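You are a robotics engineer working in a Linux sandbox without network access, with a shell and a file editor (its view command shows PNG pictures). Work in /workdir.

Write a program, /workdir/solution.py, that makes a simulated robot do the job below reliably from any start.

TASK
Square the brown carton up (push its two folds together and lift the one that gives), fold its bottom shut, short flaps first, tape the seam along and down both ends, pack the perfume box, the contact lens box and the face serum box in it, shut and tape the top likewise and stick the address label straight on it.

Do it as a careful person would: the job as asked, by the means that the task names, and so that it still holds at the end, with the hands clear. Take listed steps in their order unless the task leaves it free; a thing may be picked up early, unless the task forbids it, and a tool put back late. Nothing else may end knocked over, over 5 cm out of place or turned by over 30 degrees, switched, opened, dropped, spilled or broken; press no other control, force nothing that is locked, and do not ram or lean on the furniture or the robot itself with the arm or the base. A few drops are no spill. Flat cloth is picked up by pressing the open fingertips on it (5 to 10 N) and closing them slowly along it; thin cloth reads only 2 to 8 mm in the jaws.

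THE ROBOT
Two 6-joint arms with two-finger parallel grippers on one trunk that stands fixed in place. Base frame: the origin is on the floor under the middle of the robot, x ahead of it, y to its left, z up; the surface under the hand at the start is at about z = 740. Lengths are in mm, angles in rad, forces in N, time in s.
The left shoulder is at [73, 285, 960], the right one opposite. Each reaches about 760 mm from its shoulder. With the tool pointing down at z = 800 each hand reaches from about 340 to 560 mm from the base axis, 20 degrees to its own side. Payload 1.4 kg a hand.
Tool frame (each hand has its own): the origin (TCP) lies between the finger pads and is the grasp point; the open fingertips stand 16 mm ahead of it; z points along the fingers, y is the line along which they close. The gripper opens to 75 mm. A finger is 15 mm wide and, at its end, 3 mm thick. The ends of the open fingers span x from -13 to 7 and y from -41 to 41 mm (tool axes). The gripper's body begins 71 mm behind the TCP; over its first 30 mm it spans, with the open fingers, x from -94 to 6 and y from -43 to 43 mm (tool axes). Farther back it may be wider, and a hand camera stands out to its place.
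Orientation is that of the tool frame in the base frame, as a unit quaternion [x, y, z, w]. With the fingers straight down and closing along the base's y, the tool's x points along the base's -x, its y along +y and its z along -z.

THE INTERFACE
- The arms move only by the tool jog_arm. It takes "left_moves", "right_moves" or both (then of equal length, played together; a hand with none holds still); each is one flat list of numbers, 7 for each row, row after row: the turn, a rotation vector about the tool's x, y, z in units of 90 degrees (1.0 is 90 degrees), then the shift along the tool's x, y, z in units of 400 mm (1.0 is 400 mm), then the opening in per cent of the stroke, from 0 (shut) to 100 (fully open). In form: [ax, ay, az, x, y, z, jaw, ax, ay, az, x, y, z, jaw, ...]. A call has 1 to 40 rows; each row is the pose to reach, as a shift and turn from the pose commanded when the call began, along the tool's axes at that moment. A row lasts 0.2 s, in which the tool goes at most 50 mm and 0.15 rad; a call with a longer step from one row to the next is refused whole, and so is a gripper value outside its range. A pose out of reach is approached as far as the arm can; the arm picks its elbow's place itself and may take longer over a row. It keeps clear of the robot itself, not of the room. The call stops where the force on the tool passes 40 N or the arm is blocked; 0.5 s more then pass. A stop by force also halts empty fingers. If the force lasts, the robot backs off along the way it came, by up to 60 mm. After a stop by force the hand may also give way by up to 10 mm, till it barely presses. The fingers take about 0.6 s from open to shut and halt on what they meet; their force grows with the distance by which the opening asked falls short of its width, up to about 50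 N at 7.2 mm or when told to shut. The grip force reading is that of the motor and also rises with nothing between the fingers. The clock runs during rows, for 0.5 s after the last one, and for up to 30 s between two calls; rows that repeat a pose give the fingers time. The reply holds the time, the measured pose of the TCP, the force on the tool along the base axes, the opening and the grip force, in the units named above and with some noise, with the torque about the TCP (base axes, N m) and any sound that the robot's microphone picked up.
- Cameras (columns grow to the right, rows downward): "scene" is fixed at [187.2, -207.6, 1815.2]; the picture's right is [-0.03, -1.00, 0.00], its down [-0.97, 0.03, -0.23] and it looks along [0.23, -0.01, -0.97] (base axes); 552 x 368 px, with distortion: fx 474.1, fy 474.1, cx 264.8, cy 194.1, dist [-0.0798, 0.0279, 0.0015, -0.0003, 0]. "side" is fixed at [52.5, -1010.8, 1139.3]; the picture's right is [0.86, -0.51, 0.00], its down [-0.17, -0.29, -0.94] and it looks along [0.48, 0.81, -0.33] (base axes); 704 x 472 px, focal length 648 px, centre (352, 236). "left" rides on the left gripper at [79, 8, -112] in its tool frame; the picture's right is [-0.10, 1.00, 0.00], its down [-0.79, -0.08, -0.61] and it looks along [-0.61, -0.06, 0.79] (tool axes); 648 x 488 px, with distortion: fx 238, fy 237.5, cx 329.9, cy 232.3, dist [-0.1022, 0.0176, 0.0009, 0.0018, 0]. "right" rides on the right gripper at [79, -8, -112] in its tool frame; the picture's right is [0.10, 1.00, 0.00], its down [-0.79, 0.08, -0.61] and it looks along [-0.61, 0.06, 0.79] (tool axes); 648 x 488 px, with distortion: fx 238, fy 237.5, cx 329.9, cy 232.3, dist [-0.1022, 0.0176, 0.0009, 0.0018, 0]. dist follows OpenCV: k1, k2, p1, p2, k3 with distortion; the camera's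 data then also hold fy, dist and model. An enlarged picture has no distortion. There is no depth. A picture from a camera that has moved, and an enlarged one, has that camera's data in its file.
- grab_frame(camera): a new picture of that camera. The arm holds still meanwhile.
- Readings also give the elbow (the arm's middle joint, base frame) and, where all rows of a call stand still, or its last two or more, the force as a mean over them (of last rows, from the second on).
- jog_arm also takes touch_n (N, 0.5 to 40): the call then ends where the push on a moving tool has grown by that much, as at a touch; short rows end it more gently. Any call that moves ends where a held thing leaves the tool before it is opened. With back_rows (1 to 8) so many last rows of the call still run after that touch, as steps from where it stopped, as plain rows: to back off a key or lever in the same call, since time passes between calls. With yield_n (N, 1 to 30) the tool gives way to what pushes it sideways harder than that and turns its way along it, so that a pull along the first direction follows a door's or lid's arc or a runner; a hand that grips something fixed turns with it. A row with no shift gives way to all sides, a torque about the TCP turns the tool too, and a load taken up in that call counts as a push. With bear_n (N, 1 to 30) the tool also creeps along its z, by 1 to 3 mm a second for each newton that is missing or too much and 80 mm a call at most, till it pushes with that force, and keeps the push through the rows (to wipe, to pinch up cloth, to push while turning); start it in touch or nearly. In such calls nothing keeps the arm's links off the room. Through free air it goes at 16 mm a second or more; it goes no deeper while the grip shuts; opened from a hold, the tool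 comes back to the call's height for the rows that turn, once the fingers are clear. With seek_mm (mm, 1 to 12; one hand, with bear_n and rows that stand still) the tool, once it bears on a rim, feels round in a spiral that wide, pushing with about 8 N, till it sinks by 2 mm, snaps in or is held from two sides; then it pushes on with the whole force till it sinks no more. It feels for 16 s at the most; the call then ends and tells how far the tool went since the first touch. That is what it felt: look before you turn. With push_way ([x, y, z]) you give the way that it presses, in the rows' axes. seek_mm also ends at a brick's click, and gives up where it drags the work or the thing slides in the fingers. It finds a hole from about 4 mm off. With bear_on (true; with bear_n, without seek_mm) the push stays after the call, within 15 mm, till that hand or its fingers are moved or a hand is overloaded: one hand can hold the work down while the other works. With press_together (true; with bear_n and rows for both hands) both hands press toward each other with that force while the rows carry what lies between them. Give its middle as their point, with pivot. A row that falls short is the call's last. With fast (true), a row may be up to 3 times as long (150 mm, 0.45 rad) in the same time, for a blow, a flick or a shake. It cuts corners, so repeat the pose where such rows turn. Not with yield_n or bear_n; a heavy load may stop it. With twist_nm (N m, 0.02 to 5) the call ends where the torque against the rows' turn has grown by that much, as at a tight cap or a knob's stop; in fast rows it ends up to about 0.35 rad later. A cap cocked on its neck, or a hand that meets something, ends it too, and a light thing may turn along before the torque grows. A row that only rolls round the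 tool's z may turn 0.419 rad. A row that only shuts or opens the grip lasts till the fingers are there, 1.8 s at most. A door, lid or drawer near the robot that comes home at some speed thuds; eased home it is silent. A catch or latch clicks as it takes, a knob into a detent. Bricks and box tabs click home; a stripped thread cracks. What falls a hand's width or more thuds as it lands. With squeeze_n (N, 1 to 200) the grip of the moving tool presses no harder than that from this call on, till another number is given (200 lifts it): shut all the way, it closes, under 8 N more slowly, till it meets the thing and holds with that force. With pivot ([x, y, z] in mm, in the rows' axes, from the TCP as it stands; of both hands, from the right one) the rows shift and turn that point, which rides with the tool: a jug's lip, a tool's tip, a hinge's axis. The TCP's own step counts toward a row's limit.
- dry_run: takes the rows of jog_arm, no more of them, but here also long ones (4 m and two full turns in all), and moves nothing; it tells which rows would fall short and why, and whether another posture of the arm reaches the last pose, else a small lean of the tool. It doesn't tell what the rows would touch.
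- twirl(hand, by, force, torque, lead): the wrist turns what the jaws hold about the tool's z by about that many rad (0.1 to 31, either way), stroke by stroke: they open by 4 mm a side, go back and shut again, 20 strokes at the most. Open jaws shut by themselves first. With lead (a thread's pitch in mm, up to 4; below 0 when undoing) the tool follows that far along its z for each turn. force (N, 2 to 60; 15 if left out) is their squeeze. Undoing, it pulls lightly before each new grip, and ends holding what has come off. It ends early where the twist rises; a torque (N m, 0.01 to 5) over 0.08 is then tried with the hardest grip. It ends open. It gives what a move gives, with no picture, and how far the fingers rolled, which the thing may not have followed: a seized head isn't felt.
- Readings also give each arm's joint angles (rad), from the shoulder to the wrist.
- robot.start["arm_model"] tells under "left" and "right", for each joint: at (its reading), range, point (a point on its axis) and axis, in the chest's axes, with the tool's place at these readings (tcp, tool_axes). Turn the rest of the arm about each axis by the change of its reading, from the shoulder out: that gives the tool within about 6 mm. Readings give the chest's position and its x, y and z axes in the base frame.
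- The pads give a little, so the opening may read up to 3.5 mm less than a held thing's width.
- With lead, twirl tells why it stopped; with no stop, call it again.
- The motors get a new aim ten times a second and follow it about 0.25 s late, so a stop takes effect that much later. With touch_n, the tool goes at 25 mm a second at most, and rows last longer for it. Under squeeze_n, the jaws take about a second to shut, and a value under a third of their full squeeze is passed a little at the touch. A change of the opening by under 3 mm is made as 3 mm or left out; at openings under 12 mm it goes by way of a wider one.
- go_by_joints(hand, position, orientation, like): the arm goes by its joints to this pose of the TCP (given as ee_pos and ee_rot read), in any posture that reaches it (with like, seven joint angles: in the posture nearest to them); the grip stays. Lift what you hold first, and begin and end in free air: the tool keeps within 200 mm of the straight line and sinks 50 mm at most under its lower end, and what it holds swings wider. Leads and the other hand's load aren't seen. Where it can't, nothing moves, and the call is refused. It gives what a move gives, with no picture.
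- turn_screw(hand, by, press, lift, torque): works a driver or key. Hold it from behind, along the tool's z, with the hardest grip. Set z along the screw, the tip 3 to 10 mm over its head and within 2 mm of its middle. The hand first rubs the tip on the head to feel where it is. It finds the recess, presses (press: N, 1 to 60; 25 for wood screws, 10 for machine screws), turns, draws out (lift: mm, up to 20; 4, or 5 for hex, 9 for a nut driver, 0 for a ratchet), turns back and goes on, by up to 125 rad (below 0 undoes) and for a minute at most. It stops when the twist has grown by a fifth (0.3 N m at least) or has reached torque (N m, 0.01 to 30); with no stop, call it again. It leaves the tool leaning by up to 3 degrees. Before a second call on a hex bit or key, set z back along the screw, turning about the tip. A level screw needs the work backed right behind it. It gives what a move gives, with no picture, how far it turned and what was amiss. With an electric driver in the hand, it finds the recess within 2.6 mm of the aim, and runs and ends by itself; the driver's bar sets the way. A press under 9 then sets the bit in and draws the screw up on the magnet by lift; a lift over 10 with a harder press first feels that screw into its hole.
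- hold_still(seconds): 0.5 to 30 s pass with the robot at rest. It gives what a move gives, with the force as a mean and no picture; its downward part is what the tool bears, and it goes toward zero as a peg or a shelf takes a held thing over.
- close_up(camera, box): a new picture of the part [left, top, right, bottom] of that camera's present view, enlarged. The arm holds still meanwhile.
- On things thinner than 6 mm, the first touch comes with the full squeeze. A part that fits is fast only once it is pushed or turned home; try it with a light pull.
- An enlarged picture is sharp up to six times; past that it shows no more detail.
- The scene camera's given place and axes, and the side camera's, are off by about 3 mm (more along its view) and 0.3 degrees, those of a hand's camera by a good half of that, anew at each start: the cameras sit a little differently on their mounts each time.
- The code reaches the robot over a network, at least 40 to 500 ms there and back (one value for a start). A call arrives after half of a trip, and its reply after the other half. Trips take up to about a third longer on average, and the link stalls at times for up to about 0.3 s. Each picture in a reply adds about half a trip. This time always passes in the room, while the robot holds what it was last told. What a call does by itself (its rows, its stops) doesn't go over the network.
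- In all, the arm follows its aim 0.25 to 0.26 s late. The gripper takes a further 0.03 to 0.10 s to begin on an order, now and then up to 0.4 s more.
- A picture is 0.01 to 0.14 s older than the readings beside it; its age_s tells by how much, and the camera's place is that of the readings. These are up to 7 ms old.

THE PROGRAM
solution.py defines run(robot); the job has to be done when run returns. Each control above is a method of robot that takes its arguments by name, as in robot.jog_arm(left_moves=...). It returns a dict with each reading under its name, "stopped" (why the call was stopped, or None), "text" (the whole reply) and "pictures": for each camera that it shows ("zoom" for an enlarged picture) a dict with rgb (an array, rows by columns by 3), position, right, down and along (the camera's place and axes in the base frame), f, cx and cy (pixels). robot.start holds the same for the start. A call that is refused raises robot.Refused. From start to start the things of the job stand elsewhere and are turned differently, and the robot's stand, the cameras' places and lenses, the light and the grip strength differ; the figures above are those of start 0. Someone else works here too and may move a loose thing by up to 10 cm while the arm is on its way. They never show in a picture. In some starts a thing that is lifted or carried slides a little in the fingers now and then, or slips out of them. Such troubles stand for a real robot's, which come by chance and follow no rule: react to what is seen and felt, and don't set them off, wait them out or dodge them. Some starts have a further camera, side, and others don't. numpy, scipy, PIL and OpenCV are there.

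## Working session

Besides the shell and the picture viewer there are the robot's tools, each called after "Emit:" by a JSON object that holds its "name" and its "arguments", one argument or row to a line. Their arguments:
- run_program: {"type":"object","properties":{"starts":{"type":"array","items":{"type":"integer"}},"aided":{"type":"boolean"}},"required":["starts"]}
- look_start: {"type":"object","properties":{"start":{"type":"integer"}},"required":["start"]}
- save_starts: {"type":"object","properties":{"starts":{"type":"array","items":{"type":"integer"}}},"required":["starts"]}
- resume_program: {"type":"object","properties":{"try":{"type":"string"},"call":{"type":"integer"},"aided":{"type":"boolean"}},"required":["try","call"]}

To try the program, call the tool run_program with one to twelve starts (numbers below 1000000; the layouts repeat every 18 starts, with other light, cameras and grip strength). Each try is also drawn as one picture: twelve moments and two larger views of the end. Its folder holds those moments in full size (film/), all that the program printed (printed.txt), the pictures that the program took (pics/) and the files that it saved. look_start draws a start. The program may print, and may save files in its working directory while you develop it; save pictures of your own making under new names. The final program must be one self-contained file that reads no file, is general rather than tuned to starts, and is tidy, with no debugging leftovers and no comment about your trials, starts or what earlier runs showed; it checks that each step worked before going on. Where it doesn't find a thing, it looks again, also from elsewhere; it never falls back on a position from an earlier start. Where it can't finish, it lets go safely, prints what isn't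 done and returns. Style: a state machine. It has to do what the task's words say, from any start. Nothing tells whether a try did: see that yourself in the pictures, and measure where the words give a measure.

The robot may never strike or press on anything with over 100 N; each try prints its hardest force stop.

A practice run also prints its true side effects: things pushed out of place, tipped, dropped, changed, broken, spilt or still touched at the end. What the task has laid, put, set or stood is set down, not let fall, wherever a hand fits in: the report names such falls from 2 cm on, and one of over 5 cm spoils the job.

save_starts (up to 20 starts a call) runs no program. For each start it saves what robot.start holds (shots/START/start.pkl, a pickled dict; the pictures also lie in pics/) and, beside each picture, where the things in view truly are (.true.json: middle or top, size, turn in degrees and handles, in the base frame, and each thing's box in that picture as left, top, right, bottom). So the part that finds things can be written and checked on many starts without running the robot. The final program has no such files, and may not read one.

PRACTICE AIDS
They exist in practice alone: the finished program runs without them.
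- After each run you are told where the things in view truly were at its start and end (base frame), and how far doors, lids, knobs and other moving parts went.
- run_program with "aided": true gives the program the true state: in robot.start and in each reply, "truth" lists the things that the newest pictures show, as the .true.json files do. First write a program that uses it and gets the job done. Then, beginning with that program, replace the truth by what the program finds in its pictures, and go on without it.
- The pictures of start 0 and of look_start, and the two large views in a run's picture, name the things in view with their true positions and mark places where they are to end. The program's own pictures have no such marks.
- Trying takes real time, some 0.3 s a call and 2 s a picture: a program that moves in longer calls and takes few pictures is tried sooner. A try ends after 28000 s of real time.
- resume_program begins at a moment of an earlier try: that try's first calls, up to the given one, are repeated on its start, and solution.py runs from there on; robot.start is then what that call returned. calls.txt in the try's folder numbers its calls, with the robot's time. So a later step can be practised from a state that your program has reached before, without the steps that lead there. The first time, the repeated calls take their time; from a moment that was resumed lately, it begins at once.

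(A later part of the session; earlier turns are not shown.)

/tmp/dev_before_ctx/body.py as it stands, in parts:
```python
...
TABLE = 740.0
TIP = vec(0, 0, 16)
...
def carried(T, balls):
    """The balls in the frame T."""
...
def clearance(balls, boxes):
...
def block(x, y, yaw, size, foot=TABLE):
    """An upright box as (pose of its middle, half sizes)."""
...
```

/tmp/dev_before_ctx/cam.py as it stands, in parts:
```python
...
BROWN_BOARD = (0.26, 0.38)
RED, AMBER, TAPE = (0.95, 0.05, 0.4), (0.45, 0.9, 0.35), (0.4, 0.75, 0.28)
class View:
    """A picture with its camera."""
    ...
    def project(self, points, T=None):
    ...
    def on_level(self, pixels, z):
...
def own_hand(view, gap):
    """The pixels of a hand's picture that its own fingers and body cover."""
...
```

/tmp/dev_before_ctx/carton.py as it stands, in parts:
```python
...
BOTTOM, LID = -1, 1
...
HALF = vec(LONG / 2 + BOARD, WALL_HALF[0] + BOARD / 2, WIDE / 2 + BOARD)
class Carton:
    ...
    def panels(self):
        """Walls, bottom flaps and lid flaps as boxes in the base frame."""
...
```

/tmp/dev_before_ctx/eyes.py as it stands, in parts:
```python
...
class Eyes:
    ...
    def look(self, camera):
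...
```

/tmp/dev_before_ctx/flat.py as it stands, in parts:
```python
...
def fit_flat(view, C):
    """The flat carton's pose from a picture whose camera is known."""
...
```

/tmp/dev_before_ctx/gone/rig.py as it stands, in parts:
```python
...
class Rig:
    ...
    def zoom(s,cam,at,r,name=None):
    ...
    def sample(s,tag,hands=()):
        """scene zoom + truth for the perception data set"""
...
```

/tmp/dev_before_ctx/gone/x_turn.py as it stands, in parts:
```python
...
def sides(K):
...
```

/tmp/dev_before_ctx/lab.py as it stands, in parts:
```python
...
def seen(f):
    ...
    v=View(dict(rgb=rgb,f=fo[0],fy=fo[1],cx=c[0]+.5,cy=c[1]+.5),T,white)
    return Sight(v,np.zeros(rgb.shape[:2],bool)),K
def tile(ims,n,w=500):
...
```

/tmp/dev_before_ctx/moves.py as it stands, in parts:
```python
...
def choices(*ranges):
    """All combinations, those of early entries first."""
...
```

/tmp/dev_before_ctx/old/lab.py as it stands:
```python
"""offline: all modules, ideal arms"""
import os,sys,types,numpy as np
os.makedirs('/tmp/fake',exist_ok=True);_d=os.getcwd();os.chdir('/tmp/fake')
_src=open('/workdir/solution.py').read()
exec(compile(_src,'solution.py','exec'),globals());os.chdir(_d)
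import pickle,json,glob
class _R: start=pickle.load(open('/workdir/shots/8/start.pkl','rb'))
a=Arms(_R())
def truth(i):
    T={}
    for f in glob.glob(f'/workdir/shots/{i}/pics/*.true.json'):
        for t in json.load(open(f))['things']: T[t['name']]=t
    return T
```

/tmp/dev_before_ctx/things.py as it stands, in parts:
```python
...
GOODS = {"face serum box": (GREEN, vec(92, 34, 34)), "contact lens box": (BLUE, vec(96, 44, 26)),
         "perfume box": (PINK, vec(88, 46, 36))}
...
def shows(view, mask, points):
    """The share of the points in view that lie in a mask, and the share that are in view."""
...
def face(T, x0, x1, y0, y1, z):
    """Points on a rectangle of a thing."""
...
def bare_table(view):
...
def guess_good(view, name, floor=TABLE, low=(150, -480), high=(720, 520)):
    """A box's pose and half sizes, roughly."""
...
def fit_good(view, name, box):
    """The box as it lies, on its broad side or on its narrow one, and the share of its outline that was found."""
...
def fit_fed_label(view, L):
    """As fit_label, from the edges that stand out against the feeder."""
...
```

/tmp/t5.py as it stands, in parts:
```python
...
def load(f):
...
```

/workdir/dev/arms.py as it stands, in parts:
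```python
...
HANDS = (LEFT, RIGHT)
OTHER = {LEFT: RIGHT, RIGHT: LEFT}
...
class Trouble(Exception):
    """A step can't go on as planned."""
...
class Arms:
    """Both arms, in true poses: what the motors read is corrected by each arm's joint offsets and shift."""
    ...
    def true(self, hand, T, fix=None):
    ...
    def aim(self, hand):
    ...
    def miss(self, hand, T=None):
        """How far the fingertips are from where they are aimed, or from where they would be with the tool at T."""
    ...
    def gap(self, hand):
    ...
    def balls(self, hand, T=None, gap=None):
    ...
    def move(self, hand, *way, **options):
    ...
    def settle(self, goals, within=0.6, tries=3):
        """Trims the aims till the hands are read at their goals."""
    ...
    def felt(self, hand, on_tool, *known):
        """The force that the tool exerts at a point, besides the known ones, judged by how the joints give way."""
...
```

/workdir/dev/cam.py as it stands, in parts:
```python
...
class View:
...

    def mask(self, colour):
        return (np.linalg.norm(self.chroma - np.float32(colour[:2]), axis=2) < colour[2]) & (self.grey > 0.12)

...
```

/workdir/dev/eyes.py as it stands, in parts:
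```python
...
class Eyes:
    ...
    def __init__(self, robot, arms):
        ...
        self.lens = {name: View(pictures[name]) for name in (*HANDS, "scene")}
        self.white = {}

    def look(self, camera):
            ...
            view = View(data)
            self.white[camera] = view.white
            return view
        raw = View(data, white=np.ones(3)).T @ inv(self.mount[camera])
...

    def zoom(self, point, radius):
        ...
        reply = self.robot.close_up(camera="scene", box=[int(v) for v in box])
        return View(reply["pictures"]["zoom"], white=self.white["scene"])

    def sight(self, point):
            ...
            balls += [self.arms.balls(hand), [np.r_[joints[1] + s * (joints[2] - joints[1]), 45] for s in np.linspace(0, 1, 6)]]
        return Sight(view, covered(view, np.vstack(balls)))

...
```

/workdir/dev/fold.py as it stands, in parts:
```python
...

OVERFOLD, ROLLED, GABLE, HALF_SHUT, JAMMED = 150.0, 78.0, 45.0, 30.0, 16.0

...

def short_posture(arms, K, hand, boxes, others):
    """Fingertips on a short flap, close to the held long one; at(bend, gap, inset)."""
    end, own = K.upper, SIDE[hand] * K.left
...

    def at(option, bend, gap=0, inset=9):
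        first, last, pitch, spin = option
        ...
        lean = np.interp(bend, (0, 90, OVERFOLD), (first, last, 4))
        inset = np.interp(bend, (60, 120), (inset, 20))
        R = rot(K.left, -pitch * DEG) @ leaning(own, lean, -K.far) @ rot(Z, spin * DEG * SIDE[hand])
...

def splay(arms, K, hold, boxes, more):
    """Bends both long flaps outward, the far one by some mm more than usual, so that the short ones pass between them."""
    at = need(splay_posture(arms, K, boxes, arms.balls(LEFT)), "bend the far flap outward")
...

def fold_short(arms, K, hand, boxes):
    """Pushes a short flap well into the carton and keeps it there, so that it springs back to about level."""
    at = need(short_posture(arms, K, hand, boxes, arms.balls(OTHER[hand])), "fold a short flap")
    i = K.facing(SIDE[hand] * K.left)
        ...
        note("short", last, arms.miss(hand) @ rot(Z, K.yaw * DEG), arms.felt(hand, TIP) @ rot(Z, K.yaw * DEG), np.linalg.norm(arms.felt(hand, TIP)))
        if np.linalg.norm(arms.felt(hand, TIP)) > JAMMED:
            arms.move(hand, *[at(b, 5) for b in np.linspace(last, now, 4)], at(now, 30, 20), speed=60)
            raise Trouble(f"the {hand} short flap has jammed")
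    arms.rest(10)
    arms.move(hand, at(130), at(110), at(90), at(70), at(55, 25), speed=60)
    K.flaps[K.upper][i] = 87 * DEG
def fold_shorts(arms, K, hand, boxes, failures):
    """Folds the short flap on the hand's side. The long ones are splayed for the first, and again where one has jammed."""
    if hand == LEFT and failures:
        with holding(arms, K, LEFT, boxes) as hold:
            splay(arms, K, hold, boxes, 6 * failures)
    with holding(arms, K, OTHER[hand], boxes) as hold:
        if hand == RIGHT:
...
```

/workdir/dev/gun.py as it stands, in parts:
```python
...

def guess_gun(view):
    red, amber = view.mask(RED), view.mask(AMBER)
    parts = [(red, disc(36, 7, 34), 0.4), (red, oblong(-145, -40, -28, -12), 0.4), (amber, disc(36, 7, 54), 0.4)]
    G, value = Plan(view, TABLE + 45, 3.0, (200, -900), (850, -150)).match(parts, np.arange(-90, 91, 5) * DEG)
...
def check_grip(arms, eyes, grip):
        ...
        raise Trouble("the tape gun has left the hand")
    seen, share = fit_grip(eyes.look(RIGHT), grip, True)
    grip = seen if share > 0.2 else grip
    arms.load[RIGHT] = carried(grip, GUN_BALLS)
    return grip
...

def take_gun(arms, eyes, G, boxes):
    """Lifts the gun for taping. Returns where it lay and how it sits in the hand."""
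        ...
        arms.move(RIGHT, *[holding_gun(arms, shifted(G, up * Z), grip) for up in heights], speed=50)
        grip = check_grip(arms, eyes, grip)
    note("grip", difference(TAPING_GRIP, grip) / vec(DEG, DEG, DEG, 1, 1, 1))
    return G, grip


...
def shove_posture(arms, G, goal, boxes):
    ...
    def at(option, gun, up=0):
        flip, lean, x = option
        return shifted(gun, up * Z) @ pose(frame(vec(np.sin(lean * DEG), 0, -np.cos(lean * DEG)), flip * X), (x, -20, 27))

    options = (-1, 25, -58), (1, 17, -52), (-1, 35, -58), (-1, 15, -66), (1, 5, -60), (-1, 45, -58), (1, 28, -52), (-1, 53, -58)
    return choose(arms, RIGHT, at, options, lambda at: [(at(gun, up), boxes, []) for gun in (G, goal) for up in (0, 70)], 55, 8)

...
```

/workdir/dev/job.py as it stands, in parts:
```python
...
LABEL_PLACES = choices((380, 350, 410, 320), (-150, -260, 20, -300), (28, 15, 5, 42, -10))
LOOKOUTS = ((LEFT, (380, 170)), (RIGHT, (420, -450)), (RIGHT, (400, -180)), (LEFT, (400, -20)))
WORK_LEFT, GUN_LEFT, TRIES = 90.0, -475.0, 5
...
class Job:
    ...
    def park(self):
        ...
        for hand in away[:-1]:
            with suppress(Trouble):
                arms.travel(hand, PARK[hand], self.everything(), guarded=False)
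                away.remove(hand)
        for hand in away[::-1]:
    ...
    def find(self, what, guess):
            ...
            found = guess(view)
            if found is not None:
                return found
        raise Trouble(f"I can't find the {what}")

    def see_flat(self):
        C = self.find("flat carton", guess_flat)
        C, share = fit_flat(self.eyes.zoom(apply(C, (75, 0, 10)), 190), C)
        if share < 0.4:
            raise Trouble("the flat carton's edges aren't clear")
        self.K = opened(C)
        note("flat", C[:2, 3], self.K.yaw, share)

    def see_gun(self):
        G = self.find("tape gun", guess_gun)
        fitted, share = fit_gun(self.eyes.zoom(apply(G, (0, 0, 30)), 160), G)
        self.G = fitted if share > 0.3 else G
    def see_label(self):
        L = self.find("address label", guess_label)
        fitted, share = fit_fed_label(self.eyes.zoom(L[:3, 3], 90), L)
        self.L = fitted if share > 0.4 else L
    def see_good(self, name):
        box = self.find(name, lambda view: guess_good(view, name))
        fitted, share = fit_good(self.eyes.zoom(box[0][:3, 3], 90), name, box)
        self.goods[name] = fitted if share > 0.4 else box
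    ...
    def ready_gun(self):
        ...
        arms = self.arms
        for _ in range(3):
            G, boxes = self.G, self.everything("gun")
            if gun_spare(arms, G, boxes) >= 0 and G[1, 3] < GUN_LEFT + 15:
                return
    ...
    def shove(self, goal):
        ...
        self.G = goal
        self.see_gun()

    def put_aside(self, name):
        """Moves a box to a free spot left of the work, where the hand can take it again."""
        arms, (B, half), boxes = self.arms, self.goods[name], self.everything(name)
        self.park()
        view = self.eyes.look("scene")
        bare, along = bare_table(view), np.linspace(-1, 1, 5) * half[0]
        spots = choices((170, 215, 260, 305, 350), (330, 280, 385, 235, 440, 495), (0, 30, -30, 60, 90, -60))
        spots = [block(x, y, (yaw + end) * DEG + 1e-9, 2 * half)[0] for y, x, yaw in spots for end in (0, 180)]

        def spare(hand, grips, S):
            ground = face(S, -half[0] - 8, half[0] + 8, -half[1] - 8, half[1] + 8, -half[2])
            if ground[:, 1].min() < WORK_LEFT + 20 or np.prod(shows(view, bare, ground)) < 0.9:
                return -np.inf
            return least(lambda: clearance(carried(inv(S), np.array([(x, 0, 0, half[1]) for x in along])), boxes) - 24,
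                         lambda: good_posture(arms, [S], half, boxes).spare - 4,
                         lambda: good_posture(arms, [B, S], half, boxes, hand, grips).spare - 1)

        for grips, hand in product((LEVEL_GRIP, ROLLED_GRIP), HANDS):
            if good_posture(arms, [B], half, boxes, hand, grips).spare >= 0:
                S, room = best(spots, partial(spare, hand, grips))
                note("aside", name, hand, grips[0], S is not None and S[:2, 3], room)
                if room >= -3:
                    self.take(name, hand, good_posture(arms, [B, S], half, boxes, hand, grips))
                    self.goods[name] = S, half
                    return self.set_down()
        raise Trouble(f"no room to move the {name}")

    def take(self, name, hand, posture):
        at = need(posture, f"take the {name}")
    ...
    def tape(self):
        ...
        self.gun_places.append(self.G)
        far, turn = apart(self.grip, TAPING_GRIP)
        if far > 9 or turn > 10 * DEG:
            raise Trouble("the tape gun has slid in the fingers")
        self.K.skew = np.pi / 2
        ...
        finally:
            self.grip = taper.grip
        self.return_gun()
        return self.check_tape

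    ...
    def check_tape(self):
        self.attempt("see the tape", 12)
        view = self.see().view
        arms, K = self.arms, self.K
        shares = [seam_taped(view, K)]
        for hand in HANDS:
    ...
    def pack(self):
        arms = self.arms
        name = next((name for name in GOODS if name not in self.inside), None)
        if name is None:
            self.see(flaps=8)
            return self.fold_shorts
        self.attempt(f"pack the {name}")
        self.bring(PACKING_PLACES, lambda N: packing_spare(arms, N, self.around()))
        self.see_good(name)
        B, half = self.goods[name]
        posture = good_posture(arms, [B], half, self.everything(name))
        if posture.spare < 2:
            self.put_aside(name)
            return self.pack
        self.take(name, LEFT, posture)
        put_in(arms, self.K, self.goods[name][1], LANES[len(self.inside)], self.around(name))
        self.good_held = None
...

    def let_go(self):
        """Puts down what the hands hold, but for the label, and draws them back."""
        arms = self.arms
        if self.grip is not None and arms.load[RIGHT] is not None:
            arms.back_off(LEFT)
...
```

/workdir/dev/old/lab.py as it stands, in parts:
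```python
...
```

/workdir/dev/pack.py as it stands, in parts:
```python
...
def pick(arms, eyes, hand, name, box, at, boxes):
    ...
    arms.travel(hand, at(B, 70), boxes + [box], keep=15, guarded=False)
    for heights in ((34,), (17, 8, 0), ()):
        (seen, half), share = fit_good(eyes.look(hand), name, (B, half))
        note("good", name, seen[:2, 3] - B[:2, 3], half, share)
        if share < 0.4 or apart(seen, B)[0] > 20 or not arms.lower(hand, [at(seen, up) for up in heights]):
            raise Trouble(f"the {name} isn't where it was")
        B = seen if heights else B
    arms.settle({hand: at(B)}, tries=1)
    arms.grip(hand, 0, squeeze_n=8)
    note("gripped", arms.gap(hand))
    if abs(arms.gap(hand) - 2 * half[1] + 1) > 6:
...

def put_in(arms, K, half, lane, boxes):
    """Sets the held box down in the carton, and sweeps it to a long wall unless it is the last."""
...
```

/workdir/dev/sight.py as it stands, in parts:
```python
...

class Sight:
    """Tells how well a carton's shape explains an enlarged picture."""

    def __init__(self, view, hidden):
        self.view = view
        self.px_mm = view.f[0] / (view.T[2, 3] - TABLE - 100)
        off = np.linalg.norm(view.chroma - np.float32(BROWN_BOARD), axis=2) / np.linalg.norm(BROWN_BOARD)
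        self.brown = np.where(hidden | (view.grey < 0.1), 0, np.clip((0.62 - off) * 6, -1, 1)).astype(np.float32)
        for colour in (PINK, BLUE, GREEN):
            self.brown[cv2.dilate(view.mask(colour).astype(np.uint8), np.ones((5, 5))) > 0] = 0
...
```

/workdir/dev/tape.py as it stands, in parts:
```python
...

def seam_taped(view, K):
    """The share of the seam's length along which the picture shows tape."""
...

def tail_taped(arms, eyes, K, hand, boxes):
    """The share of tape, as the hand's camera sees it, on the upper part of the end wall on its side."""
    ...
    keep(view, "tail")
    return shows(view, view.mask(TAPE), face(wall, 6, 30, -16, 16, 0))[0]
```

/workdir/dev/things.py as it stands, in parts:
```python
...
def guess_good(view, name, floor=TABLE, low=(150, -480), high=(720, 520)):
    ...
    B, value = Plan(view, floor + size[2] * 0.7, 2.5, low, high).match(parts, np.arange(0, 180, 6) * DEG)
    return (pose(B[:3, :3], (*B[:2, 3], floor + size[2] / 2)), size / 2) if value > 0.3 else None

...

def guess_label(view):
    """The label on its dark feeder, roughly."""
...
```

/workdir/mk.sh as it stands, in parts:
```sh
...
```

View /tmp/a.png

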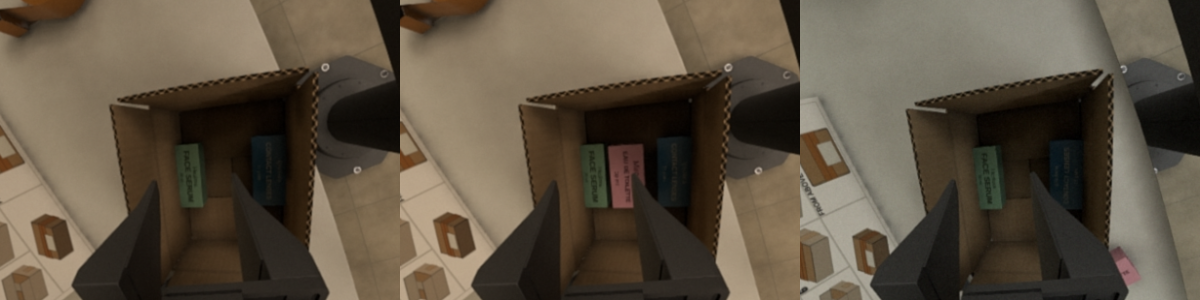

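```bash
cd /workdir && cat sub.py && cat > /tmp/e.py <<'E'
from sub import *
sub('cam','''    def mask(self, colour):
        return (np.linalg.norm(self.chroma - np.float32(colour[:2]), axis=2) < colour[2]) & (self.grey > 0.12)''',
'''    def mask(self, colour, darkest=0.12):
        return (np.linalg.norm(self.chroma - np.float32(colour[:2]), axis=2) < colour[2]) & (self.grey > darkest)''')

# ---- tape
between('tape','def seam_taped(view, K):','def tail_taped(','''def tape_share(view, T, x0, x1):
    """The share of a band along a face's middle that has the tape's colour, or is yellower than the board on both sides."""
    yellow = view.chroma @ np.float32((0.37, 0.93))
    board = max(np.median(view.sample(yellow, face(T, x0, x1, y, y + 14, 0)[None])) for y in (-54, 40))
    return shows(view, view.mask(TAPE) | (yellow > board + 0.08), face(T, x0, x1, -17, 17, 0))[0]


def seam_taped(view, K):
    """The share of the seam's length along which the picture shows tape."""
    top = pose(frame(Z, K.left), K.middle + HALF[1] * Z)
    return np.mean([tape_share(view, top, s - 8, s + 8) > 0.5 for s in np.linspace(-90, 90, 10)])


''')
sub('tape','return shows(view, view.mask(TAPE), face(wall, 6, 30, -16, 16, 0))[0]','return tape_share(view, wall, 6, 30)')

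# ---- backdrop
sub('sight','''class Sight:
    """Tells how well a carton's shape explains an enlarged picture."""

    def __init__(self, view, hidden):
        self.view = view
        self.px_mm = view.f[0] / (view.T[2, 3] - TABLE - 100)
        off = np.linalg.norm(view.chroma - np.float32(BROWN_BOARD), axis=2) / np.linalg.norm(BROWN_BOARD)
        self.brown = np.where(hidden | (view.grey < 0.1), 0, np.clip((0.62 - off) * 6, -1, 1)).astype(np.float32)
''','''def brownness(view):
    """From -1 to 1: how like the board each pixel is."""
    off = np.linalg.norm(view.chroma - np.float32(BROWN_BOARD), axis=2) / np.linalg.norm(BROWN_BOARD)
    return np.where(view.grey < 0.1, 0, np.clip((0.62 - off) * 6, -1, 1))


class Sight:
    """Tells how well a carton's shape explains an enlarged picture, in which some pixels are hidden and some brown anyway."""

    def __init__(self, view, hidden, backdrop):
        self.view = view
        self.px_mm = view.f[0] / (view.T[2, 3] - TABLE - 100)
        self.brown = np.where(hidden | backdrop, 0, brownness(view)).astype(np.float32)
''')
sub('eyes','''        self.white = {}
''','''        self.white = None
        self.backdrop = np.zeros(self.lens["scene"].size[::-1], np.float32)
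''','''            self.white[camera] = view.white
''','''            self.white = view.white
''','white=self.white["scene"])','''white=self.white)

    def closer(self, view, point, radius):
        """The same where the view is the scene camera's; a hand's picture is close enough as it is."""
        return self.zoom(point, radius) if view.mount is None else view

    def note_backdrop(self, K):
        """Notes where the scene camera sees brown that isn't the flat carton."""
        view = self.look("scene")
        points = np.vstack([apply(T, RIM * half) for T, half in K.panels()])
        carton = np.zeros(self.backdrop.shape, np.uint8)
        cv2.fillConvexPoly(carton, cv2.convexHull(view.project(points).astype(np.int32)), 1)
        brown = cv2.blur(brownness(view), (5, 5)) > -0.5
        self.backdrop[brown & (cv2.dilate(carton, np.ones((19, 19), np.uint8)) == 0)] = 1''',
'''        return Sight(view, covered(view, np.vstack(balls)))''',
'''        points = view.on_level(np.indices(view.size).T, TABLE).reshape(view.rgb.shape)
        return Sight(view, covered(view, np.vstack(balls)), self.lens["scene"].sample(self.backdrop, points) > 0.5)''')

# ---- short flaps
sub('fold','''OVERFOLD, ROLLED, GABLE, HALF_SHUT, JAMMED = 150.0, 78.0, 45.0, 30.0, 16.0''','''OVERFOLD, ROLLED, GABLE, HALF_SHUT, JAMMED = 150.0, 78.0, 45.0, 30.0, 25.0''',
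'''def short_posture(arms, K, hand, boxes, others):
    """Fingertips on a short flap, close to the held long one; at(bend, gap, inset)."""''',
'''def short_posture(arms, K, hand, boxes, others, more=0):
    """Fingertips on a short flap, close to the held long one while the carton can still skew; at(bend, gap, inset)."""''',
'''    def at(option, bend, gap=0, inset=9):''','''    def at(option, bend, gap=0, inset=11 if end == BOTTOM else 20):''',
'''        inset = np.interp(bend, (60, 120), (inset, 20))''','''        inset = np.interp(bend, (60, 120), (inset, 20)) + more''',
'''def fold_short(arms, K, hand, boxes):''','''def fold_short(arms, K, hand, boxes, more):''',
'''arms.balls(OTHER[hand])), "fold a short flap")''','''arms.balls(OTHER[hand]), more), "fold a short flap")''',
'''        if np.linalg.norm(arms.felt(hand, TIP)) > JAMMED:
''','''        if np.linalg.norm(arms.miss(hand)) > JAMMED:
            if last > 100:
                break
''','''    arms.move(hand, at(130), at(110), at(90), at(70), at(55, 25), speed=60)''','''    arms.move(hand, *[at(bend) for bend in (130, 110, 90, 70) if bend < last], at(55, 25), speed=60)''',
'''    if hand == LEFT and failures:
''','''    more = min(6 * failures, 12)
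    if hand == LEFT and failures:
''','''            splay(arms, K, hold, boxes, 6 * failures)
    with''','''            splay(arms, K, hold, boxes, more)
    with''','''            splay(arms, K, hold, boxes, 6 * failures)
        fold_short(arms, K, hand, boxes)''','''            splay(arms, K, hold, boxes, more)
        fold_short(arms, K, hand, boxes, more)''')

# ---- gun
sub('gun','''    seen, share = fit_grip(eyes.look(RIGHT), grip, True)
    grip = seen if share > 0.2 else grip
''','''    view, top = eyes.look(RIGHT), 0.2
    for start in [shifted(grip, vec(x, 0, z)) for x, z in SLIDES]:
        seen, share = fit_grip(view, start, True)
        if share > top and apart(seen, start)[1] < 20 * DEG:
            grip, top = seen, share
        if top > 0.42:
            break
''','''

def guess_gun(view):''','''SLIDES = (0, 0), (0, 14), (0, 28), (-16, 0), (16, 0), (0, -14)


def guess_gun(view):''',
'''        grip = check_grip(arms, eyes, grip)
    note("grip"''','''        grip = check_grip(arms, eyes, grip)
        if slid_in_hand(grip):
            break
    note("grip"''',
'''def take_gun(''','''def slid_in_hand(grip):
    far, turn = apart(grip, TAPING_GRIP)
    return far > 9 or turn > 10 * DEG


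def take_gun(''',
'''        flip, lean, x = option
        return shifted(gun, up * Z) @ pose(frame(vec(np.sin(lean * DEG), 0, -np.cos(lean * DEG)), flip * X), (x, -20, 27))

    options = (-1, 25, -58), (1, 17, -52), (-1, 35, -58), (-1, 15, -66), (1, 5, -60), (-1, 45, -58), (1, 28, -52), (-1, 53, -58)
''','''        (flip, lean, x), roll = option
        R = rot(X, roll * DEG) @ frame(vec(np.sin(lean * DEG), 0, -np.cos(lean * DEG)), flip * X)
        return shifted(gun, up * Z) @ pose(R, (x, -20, 27))

    options = [(grip, roll) for roll in (0, 12, -12, 24, -24, 34, -34) for grip in SHOVING_GRIPS]
''','''SLIDES = (0, 0)''','''# Grips for moving it, as (way the camera faces, lean, place along the handle), and ways in which it may slide between the pads.
SHOVING_GRIPS = ((-1, 25, -58), (1, 17, -52), (-1, 35, -58), (-1, 15, -66), (1, 5, -60), (-1, 45, -58), (1, 28, -52), (-1, 53, -58),
                 (1, -10, -100), (1, -28, -100), (-1, -10, -125), (-1, -28, -125))
SLIDES = (0, 0)''')

# ---- packing
between('pack','def put_in(',None,'''class Packer:
    """The left hand in the open carton; its stops are (across, z), as in in_carton."""

    def __init__(self, arms, K, across, boxes):
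        self.arms, self.K, self.across = arms, K, across
        above = in_carton(K, across, OVER_CARTON)
        arms.travel(LEFT, above, boxes + K.panels(), keep=10)
        arms.settle({LEFT: above}, tries=1)
        self.trim = arms.aim(LEFT) @ inv(above)

    def poses(self, stops):
        return [self.trim @ in_carton(self.K, *stop) for stop in stops]

    def go(self, *stops, **options):
        self.arms.move(LEFT, *self.poses(stops), **options)

    def enter(self, height, asides):
        """Goes down to that height, trying some lanes beside its own. Tells whether it got there."""
        lower, lane = partial(self.arms.lower, LEFT), self.across
        if not lower(self.poses((lane, z) for z in np.linspace(OVER_CARTON, height + 60, 8)[1:])):
            self.leave()
            raise Trouble("the hand has met a flap")
        for aside in asides:
            self.go((self.across, height + 60), (lane + aside, height + 60), speed=70)
            self.across = lane + aside
            if lower(self.poses((self.across, height + up) for up in (45, 35, 25, 16, 8))):
                self.go((self.across, height), speed=70)
                return True
        return False

    def sweep(self):
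        """Opens the fingers toward the middle lane, which pushes the boxes to the long walls."""
        self.go((MIDDLE_LANE, FLOOR + 26), speed=30, jaws={LEFT: 40})
        self.arms.grip(LEFT, 56)
        self.arms.grip(LEFT, 48)

    def leave(self):
        self.go((MIDDLE_LANE, OVER_CARTON), speed=100)


def put_in(arms, K, half, lane, boxes, on_top):
    """Sets the held box down in the carton, on top of others only if that is allowed, and sweeps it aside unless it is the last."""
    across, beside = lane
    packer, height = Packer(arms, K, across, boxes), FLOOR + grip_height(half)
    free = packer.enter(height, (0, -7, 7))
    note("in", packer.across - across, free, arms.miss(LEFT, in_carton(K, packer.across, height)), arms.gap(LEFT))
    if free or on_top:
        release(arms, LEFT, 2 * half[1] + 9)
    if free and beside is not None:
        packer.go((packer.across, FLOOR + 58), speed=60)
        arms.grip(LEFT, 0)
        packer.go((beside, FLOOR + 58), (beside, FLOOR + 26), speed=50)
        packer.sweep()
    packer.leave()
    if not (free or on_top):
        raise Trouble("the boxes in the carton leave no room")


def make_room(arms, K, boxes):
    arms.grip(LEFT, 0, squeeze_n=200)
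    packer = Packer(arms, K, MIDDLE_LANE, boxes)
    if packer.enter(FLOOR + 26, (0, -14, 14, -26)):
        packer.sweep()
    packer.leave()


def packed(view, K):
    """The goods that a picture shows in the carton, where it is dark and the walls' light makes them browner."""
    inside = face(pose(frame(Z, K.left), K.middle), -95, 95, -70, 70, -15)
    masks = {name: view.mask(colour, 0.05) | view.mask(0.7 * vec(*colour) + 0.3 * vec(*BROWN_BOARD, 0), 0.05)
             for name, (colour, _) in GOODS.items()}
    note("packed", [shows(view, masks[name], inside)[0] for name in GOODS])
    return [name for name in GOODS if shows(view, masks[name], inside)[0] > 0.03]
''')
sub('pack','''    for heights in ((34,), (17, 8, 0), ()):
        (seen, half), share = fit_good(eyes.look(hand), name, (B, half))
        note("good", name, seen[:2, 3] - B[:2, 3], half, share)
        if share < 0.4 or apart(seen, B)[0] > 20 or not arms.lower(hand, [at(seen, up) for up in heights]):
            raise Trouble(f"the {name} isn't where it was")
        B = seen if heights else B
''','''    for heights in ((34,), (17, 8, 0), ()):
        view = eyes.look(hand)
        seen, share = fit_good(view, name, (B, half))
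        note("good", name, seen[0][:2, 3] - B[:2, 3], seen[1], share, coloured(view, name, seen), coloured(view, name, (B, half)))
        if heights and share > 0.35 and apart(seen[0], B)[0] < 20:
            B, half = seen
        if coloured(view, name, (B, half)) < 0.6 or not arms.lower(hand, [at(B, up) for up in heights]):
            raise Trouble(f"the {name} isn't where it was")
''')
sub('things','''def guess_label(view):''','''def coloured(view, name, box):
    """The share of a box's top that the picture shows in its colour, its print taken for that colour too."""
    B, (a, b, c) = box
    mask = cv2.morphologyEx(view.mask(GOODS[name][0], 0.08).astype(np.uint8), cv2.MORPH_CLOSE, np.ones((15, 15), np.uint8))
    return shows(view, mask, face(B, 3 - a, a - 3, 3 - b, b - 3, c))[0]


def guess_label(view):''',
'''    return (pose(B[:3, :3], (*B[:2, 3], floor + size[2] / 2)), size / 2) if value > 0.3 else None''',
'''    whole = shows(view, mask, face(B, -a, a, -b, b, size[2]))[1] > 0.95
    return (pose(B[:3, :3], (*B[:2, 3], floor + size[2] / 2)), size / 2) if value > 0.3 and whole else None''')

# ---- job
sub('job','''            if found is not None:
                return found
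''','''            if found is not None:
                return view, found
''','''        C = self.find("flat carton", guess_flat)
        C, share = fit_flat(self.eyes.zoom(apply(C, (75, 0, 10)), 190), C)''','''        view, C = self.find("flat carton", guess_flat)
        C, share = fit_flat(self.eyes.closer(view, apply(C, (75, 0, 10)), 190), C)''',
'''        self.K = opened(C)
''','''        self.K = opened(C)
        self.eyes.note_backdrop(self.K)
''','''        G = self.find("tape gun", guess_gun)
        fitted, share = fit_gun(self.eyes.zoom(apply''','''        view, G = self.find("tape gun", guess_gun)
        fitted, share = fit_gun(self.eyes.closer(view, apply''',
'''        L = self.find("address label", guess_label)
        fitted, share = fit_fed_label(self.eyes.zoom(''','''        view, L = self.find("address label", guess_label)
        fitted, share = fit_fed_label(self.eyes.closer(view, ''',
'''        box = self.find(name, lambda view: guess_good(view, name))
        fitted, share = fit_good(self.eyes.zoom(''','''        view, box = self.find(name, lambda view: guess_good(view, name))
        fitted, share = fit_good(self.eyes.closer(view, ''',
'''        far, turn = apart(self.grip, TAPING_GRIP)
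        if far > 9 or turn > 10 * DEG:
''','''        if slid_in_hand(self.grip):
''','''            self.grip = taper.grip
        self.return_gun()
''','''            self.grip = taper.grip
''','''        self.attempt("see the tape", 12)
''','''        self.attempt("see the tape", 12)
        if self.grip is not None:
            self.return_gun()
''','''        name = next((name for name in GOODS if name not in self.inside), None)
        if name is None:
            self.see(flaps=8)
            return self.fold_shorts
        self.attempt(f"pack the {name}")
        self.bring(PACKING_PLACES, lambda N: packing_spare(arms, N, self.around()))
        self.see_good(name)
        B, half = self.goods[name]
''','''        name = next((name for name in GOODS if name not in self.inside), None)
        self.see(flaps=8)
        if name is None:
            return self.fold_shorts
        failures = self.attempt(f"pack the {name}", 7)
        self.bring(PACKING_PLACES, lambda N: packing_spare(arms, N, self.around()))
        if failures > 0 and len(self.inside) == 2 or failures > 1 and self.inside:
            make_room(arms, self.K, self.around())
        self.see_good(name)
        B, half = self.goods[name]
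''','''LANES[len(self.inside)], self.around(name))''','''LANES[len(self.inside)], self.around(name), failures > 3)''',
'''        self.see_gun()
        for name in list(self.goods):''','''        with suppress(Trouble):
            self.see_gun()
        for name in list(self.goods):''')
between('job','''        arms, (B, half), boxes = self.arms, self.goods[name], self.everything(name)
        self.park()''','''    def take(self, name''','''        arms, (B, half), boxes = self.arms, self.goods[name], self.everything(name)
        along = np.array([(x * half[0], 0, 0, half[1]) for x in np.linspace(-1, 1, 5)])
        spots = [block(x, y, (yaw + end) * DEG + 1e-9, 2 * half)[0] for y, x, yaw in SPOTS for end in (0, 180)]

        def free(view, bare, S):
            ground = face(S, -half[0] - 8, half[0] + 8, -half[1] - 8, half[1] + 8, -half[2])
            return (ground[:, 1].min() > WORK_LEFT + 20 and np.prod(shows(view, bare, ground)) > 0.9
                    and clearance(carried(inv(S), along), boxes) > 22)

        def spare(hand, grips, S):
            return least(lambda: good_posture(arms, [S], half, boxes).spare - 4,
                         lambda: good_posture(arms, [B, S], half, boxes, hand, grips).spare - 1)

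        for view in islice(self.views(), 2):
            open_spots = list(filter(partial(free, view, bare_table(view)), spots))
            for grips, hand in product((LEVEL_GRIP, ROLLED_GRIP), HANDS):
                if good_posture(arms, [B], half, boxes, hand, grips).spare >= 0:
                    S, room = best(open_spots, partial(spare, hand, grips))
                    note("aside", name, hand, grips[0], S is not None and S[:2, 3], room)
                    if room >= -1:
                        self.take(name, hand, good_posture(arms, [B, S], half, boxes, hand, grips))
                        self.goods[name] = S, half
                        return self.set_down()
        raise Trouble(f"no room to move the {name}")

''')
sub('job','''LOOKOUTS = (''','''SPOTS = choices((170, 215, 260, 143, 305, 238, 350), (330, 280, 385, 235, 440, 495, 360), (0, 30, -30, 60, 90, -60))
LOOKOUTS = (''',
'''    def let_go(self):
        """Puts down what the hands hold, but for the label, and draws them back."""
        arms = self.arms
''','''    def let_go(self, anywhere):
        """Puts down what the hands hold, but for the label, and draws them back."""
        arms = self.arms
        for hand in HANDS:
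            if anywhere and arms.load[hand] is not None and arms.gap(hand) > 15:
                with suppress(Trouble):
                    arms.lower(hand, [shifted(arms.aim(hand), -down * Z) for down in range(10, 300, 10)])
                arms.load[hand] = None
''','''        for _ in range(3):
            with suppress(Trouble, self.robot.Refused):
                self.let_go()''','''        for anywhere in (False, False, True, True):
            with suppress(Trouble, self.robot.Refused):
                self.let_go(anywhere)''')
E
PYTHONPATH=. python3 /tmp/e.py; grep -n "itertools" dev/kin.py; cat dev/rig.py dev/fake.py
```

```text
def sub(f,*pairs):
    p='/workdir/dev/'+f.replace('.py','')+'.py';s=open(p).read()
    for a,b in zip(pairs[::2],pairs[1::2]):
        assert a in s,(f,a);s=s.replace(a,b)
    open(p,'w').write(s)
def between(f,a,b,new):
    p='/workdir/dev/'+f.replace('.py','')+'.py';s=open(p).read();i=s.index(a);j=s.index(b,i) if b else len(s)
    open(p,'w').write(s[:i]+new+s[j:])
4:from itertools import product, takewhile

# ---- development only
import pickle, time, os, glob, sys, types, traceback
np.set_printoptions(precision=1,suppress=True,linewidth=200)
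_m=types.ModuleType("sol");sys.modules["sol"]=_m
for _c in(View,Carton): setattr(_m,_c.__name__,_c);_c.__module__="sol"
_log=open('log.txt','w')
def log(*a): print(*a,file=_log,flush=True)
def note(*a): log('  .',*[round(float(x),2 if abs(x)<1.01 else 1) if isinstance(x,(float,np.floating)) else np.array(x) if isinstance(x,tuple) else x for x in a])
class Spy:
    def __init__(s,r): s.r=r;s.n=0;s.start=r.start;s.truth=r.start.get('truth',[]);s.Refused=r.Refused;s.t=0
    def __getattr__(s,k):
        def f(**kw):
            s.n+=1
            r=getattr(s.r,k)(**kw)
            if r.get('truth'): s.truth=r['truth']
            s.t=r.get('time',s.t)
            if k in('jog_arm','hold_still','go_by_joints'):
                for l in r['text'].split('\n'):
                    if l.strip() and not l.startswith(('hardest press','stops so far','left_','right_','time','chest','left joints','right joints')): log(f'  .{l[7:]}' if l.startswith('heard') else f'   TEXT[{s.n}] {l[:200]}')
            return r
        return f
_k=[0]
def keep(view,name):
    _k[0]+=1
    im=(view.rgb if hasattr(view,'rgb') else view)[:,:,::-1].copy();cv2.putText(im,f'{_k[0]} {name}',(5,22),0,.7,(0,255,255),2)
    cv2.imwrite(f'v{_k[0]:03d}_{name}.png',im)
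def describe(K): return f"{K.middle[0]:.0f} {K.middle[1]:.0f} {'L' if K.lying else 'SU'[K.upper==LID]} yaw {K.yaw:.0f} skew {K.skew/DEG:.0f} {np.round(K.flaps[K.upper]/DEG).astype(int)}"
def drawn(v,K):
    im=v.rgb.copy()
    for T,half in K.panels()[4:]:
        for p in v.project(apply(T,RIM[::3]*half)): cv2.circle(im,(int(p[0]+.5),int(p[1]+.5)),1,(0,255,0),-1)
    return im
STATES='find_flat calibrate survey clear_table lay_ready square stand_up fold_shorts fold_longs tape check_tape turn_over pack peel_label stick_label tidy'.split()
class Dev(Job):
    def __init__(s,robot,stop=None,resume=None):
        s.stop,s.first=stop,'find_flat'
        if not resume:
            super().__init__(Spy(robot));s.side=View(robot.start['pictures']['side']) if 'side' in robot.start['pictures'] else None;return
        d=pickle.load(open(glob.glob(f'/workdir/runs/{resume[0]}/*_{resume[1]}.ck')[0],'rb'));r=Spy(robot);r.n=d['n']
        s.__dict__.update(d['j']);s.robot=r;s.stop,s.first=stop,d['state']
        s.arms=Arms.__new__(Arms);s.arms.__dict__.update(d['a']);s.arms.robot=r;s.arms.guard=s.guard if s.edges is not None else None
        s.eyes=Eyes.__new__(Eyes);s.eyes.__dict__.update(d['e']);s.eyes.robot=r;s.eyes.arms=s.arms
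    def ck(s,name):
        cut=lambda o:{k:v for k,v in o.__dict__.items() if k not in('robot','arms','eyes','guard')}
        if not s.label_held: pickle.dump(dict(a=cut(s.arms),e=cut(s.eyes),j=cut(s),n=s.robot.n,state=name),open(f'{name}_{s.robot.n}.ck','wb'))
    def run(s):
        state=getattr(s,s.first);n=-1
        while state:
            name=state.__name__
            if s.robot.n!=n: s.ck(name);log(f'{name} n={s.robot.n} t={s.robot.t:.0f} cpu={time.process_time():.0f}')
            n=s.robot.n
            if name==s.stop: s.ck(name);return
            try: state=state()
            except (Trouble,s.robot.Refused) as t:
                log('!!',name,t,[f.name for f in traceback.extract_tb(t.__traceback__)][2:],s.robot.n);s.counts['shots']+=1;s.counts['shots']<3 and s.shot('trouble');state=None if s.stop else s.recover(state,t)
        log('END',s.robot.t,s.undone());s.shot('end')
    def let_go(s):
        try: super().let_go()
        except Exception as t: log('!! let_go',t,[f.name for f in traceback.extract_tb(t.__traceback__)][2:],s.robot.n);raise
    def look_anew(s,state):
        try: return super().look_anew(state)
        except Exception as t: log('!! look_anew',t,[f.name for f in traceback.extract_tb(t.__traceback__)][2:],s.robot.n);raise
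    def shot(s,tag):
        p=s.K.middle if s.K else vec(400,-100,760);keep(s.eyes.zoom(p,260),tag)
        if s.side:
            c=s.side.project(p);k=200*s.side.f[0]/np.linalg.norm(s.side.T[:3,3]-p);w,h=s.side.size
            keep(s.robot.close_up(camera='side',box=[int(x) for x in(max(0,c[0]-k*1.5),max(0,c[1]-k),min(w,c[0]+k*1.5),min(h,c[1]+k))])['pictures']['zoom']['rgb'],tag)
    def see(s,*a,**k):
        S=super().see(*a,**k);keep(drawn(S.view,s.K),'see');pickle.dump(((S.view.rgb,S.view.f,S.view.c,S.view.T,S.view.white),s.K),open(f'see{_k[0]:03d}.pkl','wb'))
        T={t['name'].replace('brown carton','c'):t for t in s.robot.truth}
        if T: log('    true',' '.join(sorted(f"{''.join(w[0] for w in k.split()[1:3])}={t['now']:.0f}" for k,t in T.items() if 'now' in t)))
        return S
SNAP=None
def film(J,cams=('scene',)):
    global SNAP
    def f(hand,tag,M=None):
        a=J.arms;note(tag,a.at(hand)[:3,3],'miss',a.miss(hand),'F',a.force(hand),a.gap(hand))
        for c in cams: keep(J.eyes.zoom(J.K.middle,230) if c=='scene' else J.eyes.look(hand if c=='own' else c),tag)
        if M: versus(J,M)
    SNAP=f;return J
def versus(J,M):
    N=('front','right','back','left');names=['brown carton']+[f'brown carton {n} wall' for n in N[1:]]+[f'brown carton {n} {w} flap' for w in('bottom','top') for n in N]
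    T={t['name']:t for t in J.robot.truth}
    log('     ',*[f"{''.join(w[0] for w in k.split()[2:4]) or 'fw'}{np.round(np.array(T[k]['centre'])-b[0][:3,3]).astype(int)}" for b,k in zip(M.panels(),names) if k in T])
#!/usr/bin/env python3
"""fake.py layouts...: the whole job on an ideal kinematic robot; perception is stubbed."""
import sys,os
from multiprocessing import Pool
def one(i):
    os.system(f'rm -rf /tmp/fake{i}');os.makedirs(f'/tmp/fake{i}',exist_ok=True);os.chdir(f'/tmp/fake{i}')
    G={'__name__':'sol_'};exec(compile(open('/workdir/solution.py').read(),'solution.py','exec'),G);globals().update(G)
    import json
    T={t['name']:t for f in glob.glob(f'/workdir/shots/{i}/pics/*.true.json') for t in json.load(open(f))['things']}
    S=pickle.load(open(f'/workdir/shots/{i}/start.pkl','rb'));v=View(S['pictures']['scene'])
    N=('front','right','back','left');names=['brown carton']+[f'brown carton {n} wall' for n in N[1:]]+[f'brown carton {n} {w} flap' for w in('bottom','top') for n in N]
    A,B=(np.array(x,float) for x in zip(*[(b[0][:3,3],T[k]['centre']) for b,k in zip(opened(np.eye(4)).panels(),names) if k in T]))
    a0,b0=A-A.mean(0),B-B.mean(0);yaw=np.arctan2((a0[:,0]*b0[:,1]-a0[:,1]*b0[:,0]).sum(),(a0[:,:2]*b0[:,:2]).sum());R=rot(Z,yaw);C=pose(R,(*(B.mean(0)-R@A.mean(0))[:2],TABLE))
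    guns={9:(481,-605,8),13:(440,-480,15),14:(430,-500,0),17:(476,-691,12),16:(464,-441,30)}
    class Fake:
        class Refused(Exception): pass
        start=S
        def read(s):
            r={'stopped':None,'text':'heard: rip snap'*0,'time':round(s.t,1)}
            for h,T in s.T.items(): r[h+'_ee_pos']=T[:3,3];r[h+'_ee_rot']=Rot.from_matrix(T[:3,:3]).as_quat();r[h+'_finger_gap']=s.gap[h];r[h+'_wrist_force']=[0,0,0]
            return r
        def jog_arm(s,**k):
            for h in s.T:
                if h+'_moves' in k:
                    rows=np.reshape(k[h+'_moves'],(-1,7));T0=last=s.T[h]
                    for r in rows:
                        T=T0@pose(Rot.from_rotvec(r[:3]*np.pi/2).as_matrix(),r[3:6]*400);d,an=apart(T,last);last=T;assert d<=50 and an<=.15,(d,an)
                    s.T[h]=T;q=k.get('squeeze_n',200);s.gap[h]=max(rows[-1,6]*.75,2*s.job.goods[s.job.good_held[0]][1][1] if q==8 else 2 if q<200 else 0)
            s.t+=.2*len(rows)+.7;return s.read()
        def hold_still(s,seconds): s.t+=seconds;return s.read()
    edges=table_edges(v);G['table_edges']=lambda v:edges;G['HANDLE_GAP']=(-1,80);G['fit_gun']=lambda v,g,*a:(g,1);G['fit_grip']=lambda v,g,*a:(g,1);G['fit_good']=lambda v,n,b:(b,1)
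    G['seam_taped']=G['tail_taped']=G['label_slant']=lambda *a:1;G['shows']=lambda v,m,p:(float(p[0,2]>800 or p[:,0].min()>edges[0] and p[:,1].max()<edges[1]),1);G['keep']=lambda *a:0;G['bare_table']=lambda v:0
    G['packed']=lambda *a:list(GOODS)[:len(J.inside)+1]
    G['guess_label']=lambda v:None
    Eyes.look=Eyes.zoom=lambda *a:v;Arms.heard=property(lambda s:'rip snap',lambda s,x:0)
    ex=Arms.exerting
    def exerting(s,h,T,*p):
        f=sys._getframe()
        while f:
            if f.f_code.co_name=='choose' or f.f_code.co_name.endswith('_spare'): return ex(s,h,T,*p)
            f=f.f_back
        if s.solve(h,ex(s,h,T,*p))[1]<0: raise Trouble('loaded aim out of reach')
        return T
    Arms.exerting=exerting;Taper.reach=lambda s,*a:s.lead(*a[:3])
    class Off(Dev):
        def see(s,*a,**k): s.park();return Sight.__new__(Sight)
        def guard(s): pass
        def shot(s,t): pass
        def see_flat(s): s.park();s.K=s.K or opened(C)
        def calibrate(s): return s.survey
        def see_gun(s):
            s.park()
            if s.G is None: s.G=pose(rot(Z,guns[i][2]*DEG+1e-9),(*guns[i][:2],TABLE)) if i in guns else guess_gun(v)
        def see_label(s): t=T['address label'];s.L=pose(rot(Z,(t['yaw']+90)*DEG+1e-9),t['centre'])
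        def see_good(s,n): s.park();t=T[n];s.goods.setdefault(n,(pose(rot(Z,t['yaw']*DEG),t['centre']),GOODS[n][1]/2))
        def recover(s,*a): return None
    Sight.view=v
    nd=G['need']
    def need_(p,what,least=0.):
        if p.spare<least: log('!! need',what,round(p.spare),p.at and p.at.args)
        return nd(p,what,least)
    G['need']=need_
    F=Fake();J=F.job=Off(F);F.T={h:J.arms.sent[h].copy() for h in HANDS};F.gap={h:75 for h in HANDS};F.t=0
    try: J.run()
    except Exception: log('!!',traceback.format_exc()[-600:])
    L=open('log.txt').read().split('\n')
    if os.environ.get('V'): return '\n'.join(l for l in L if not l.startswith(('  . fold','  . roller','  . swing','  . long','  . short')))
    return f'{i} cpu {time.process_time():.0f} sim {F.t:.0f} '+' | '.join(l.replace('  . ','') for l in L if l.startswith('!!') or l.startswith(('  . place','  . gun goal','  . aside')) and float(l.split()[-1])<0)
with Pool(min(os.cpu_count(),9),maxtasksperchild=1) as p:
    for r in p.imap(one,[int(x) for x in sys.argv[1:]] or range(18)): print(r,flush=True)
```

```bash
cd /workdir && cat > /tmp/e.py <<'E'
from sub import *
sub('kin','from itertools import product, takewhile','from itertools import islice, product, takewhile')
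sub('eyes','''        brown = cv2.blur(brownness(view), (5, 5)) > -0.5
        self.backdrop[brown & (cv2.dilate(carton, np.ones((19, 19), np.uint8)) == 0)] = 1''','''        beside = cv2.dilate(carton, np.ones((19, 19), np.uint8)) == 0
        self.backdrop[beside] = ((cv2.blur(brownness(view), (5, 5)) > -0.5) & (view.grey > 0.1))[beside]''')
sub('pack','''        if heights and share > 0.35 and apart(seen[0], B)[0] < 20:
            B, half = seen
        if coloured(view, name, (B, half)) < 0.6 or not arms.lower(hand, [at(B, up) for up in heights]):
            raise Trouble(f"the {name} isn't where it was")
''','''        seen = seen if share > 0.35 else (B, half)
        there = apart(seen[0], B)[0] < 20 and coloured(view, name, seen) > 0.7
        B, half = seen if heights else (B, half)
        if not there or not arms.lower(hand, [at(B, up) for up in heights]):
            raise Trouble(f"the {name} isn't where it was")
''')
sub('rig','''    def let_go(s):
        try: super().let_go()''','''    def let_go(s,*a):
        try: super().let_go(*a)''','''s.eyes.__dict__.update(d['e']);''','''s.eyes.__dict__.update(d['e']);s.eyes.__dict__.setdefault('backdrop',np.zeros(s.eyes.lens['scene'].size[::-1],np.float32));s.eyes.white=s.eyes.white['scene'] if isinstance(s.eyes.white,dict) else s.eyes.white;''')
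sub('fake',"G['guess_label']=lambda v:None","G['guess_label']=lambda v:None;G['coloured']=lambda *a:1")
sub('lab',"Sight(v,np.zeros(rgb.shape[:2],bool)),K","Sight(v,np.zeros(rgb.shape[:2],bool),False),K")
E
PYTHONPATH=. python3 /tmp/e.py; cat >> dev/lab.py <<'E'
def pic(f):
    d=json.load(open(f+'.json'));d['rgb']=cv2.imread(f+'.png')[:,:,::-1];return d
def handview(run,f,gap):
    d=pickle.load(open(sorted(glob.glob(run+'/*.ck'),key=lambda f:int(f[:-3].split('_')[-1]))[-1],'rb'));A=Arms.__new__(Arms);A.__dict__.update(d['a'])
    h=f.split('_')[-1];mount=d['e']['mount'][h];D=pic(f);raw=View(D,white=np.ones(3)).T@inv(mount);T=A.true(h,raw)
    v=View(D,T@mount);v.mount=mount;v.hidden=own_hand(v,gap);return v,T
E
./mk.sh; cat > /tmp/t.py <<'E'
exec(open('/workdir/dev/lab.py').read())
for run in sorted(glob.glob('/workdir/runs/085_start*')):
    out=[]
    for f in sorted(glob.glob(run+'/pics/*_left.json')):
        j=json.load(open(f))
        if j['position'][2]>990: continue
        v,T=handview(run,f[:-5],66)
        if T[2,3]>850 or T[2,2]>-.7: continue
        for n in GOODS:
            b=guess_good(v,n,low=T[:2,3]-130,high=T[:2,3]+130)
            if b is None or np.linalg.norm(b[0][:2,3]-T[:2,3])>42: continue
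            s,sh=fit_good(v,n,b);out.append(f'{n[0]}{T[2,3]-740:.0f}:{sh:.2f}/{coloured(v,n,s):.2f}')
    print(run[-2:],*out)
E
python3 /tmp/t.py
```

```text
36 p98:0.97/1.00 p63:0.96/1.00
38 p101:1.00/1.00 p64:0.99/1.00 c94:0.87/0.94 p101:0.97/1.00
40 p95:1.00/1.00 p60:1.00/1.00 p97:1.00/1.00 p60:1.00/1.00 p27:0.89/1.00 f97:0.97/1.00 c93:0.87/0.99 c92:0.87/0.98 p97:1.00/1.00 p98:1.00/1.00
42 c91:0.81/0.92 f96:0.85/0.93 c94:0.64/0.92 c57:0.56/0.92 c94:0.84/0.92 p98:0.83/1.00 p63:0.73/1.00 p99:0.86/0.95 p97:0.85/0.96
45 f97:0.99/1.00 f61:0.85/1.00 f27:0.84/1.00 p99:0.98/1.00 p98:1.00/1.00 p63:1.00/1.00
47 p99:0.93/1.00 p65:0.91/1.00 f98:0.93/1.00 c89:0.48/0.87 c55:0.39/0.46 c90:0.48/0.89 c55:0.39/0.46 c89:0.48/0.89 c53:0.32/0.42 c88:0.48/0.88 c54:0.38/0.46 c89:0.48/0.86 c55:0.45/0.48
62
66 c89:0.85/0.92 c56:0.56/0.92
67 p98:1.00/1.00 p63:0.90/1.00 f97:0.89/0.99 c92:0.92/0.99 c91:0.85/1.00 c56:0.49/0.92 c21:0.48/0.92 c91:0.85/0.93 p98:0.87/1.00
68 f98:0.98/1.00 f62:0.91/1.00 p97:0.96/1.00 p62:0.87/0.98 c93:0.87/1.00
69 f96:1.00/1.00 f61:0.90/1.00 p100:0.99/1.00 p64:1.00/1.00
70 p98:0.98/1.00 p64:0.88/1.00 c93:0.86/0.93 p98:0.89/1.00
```

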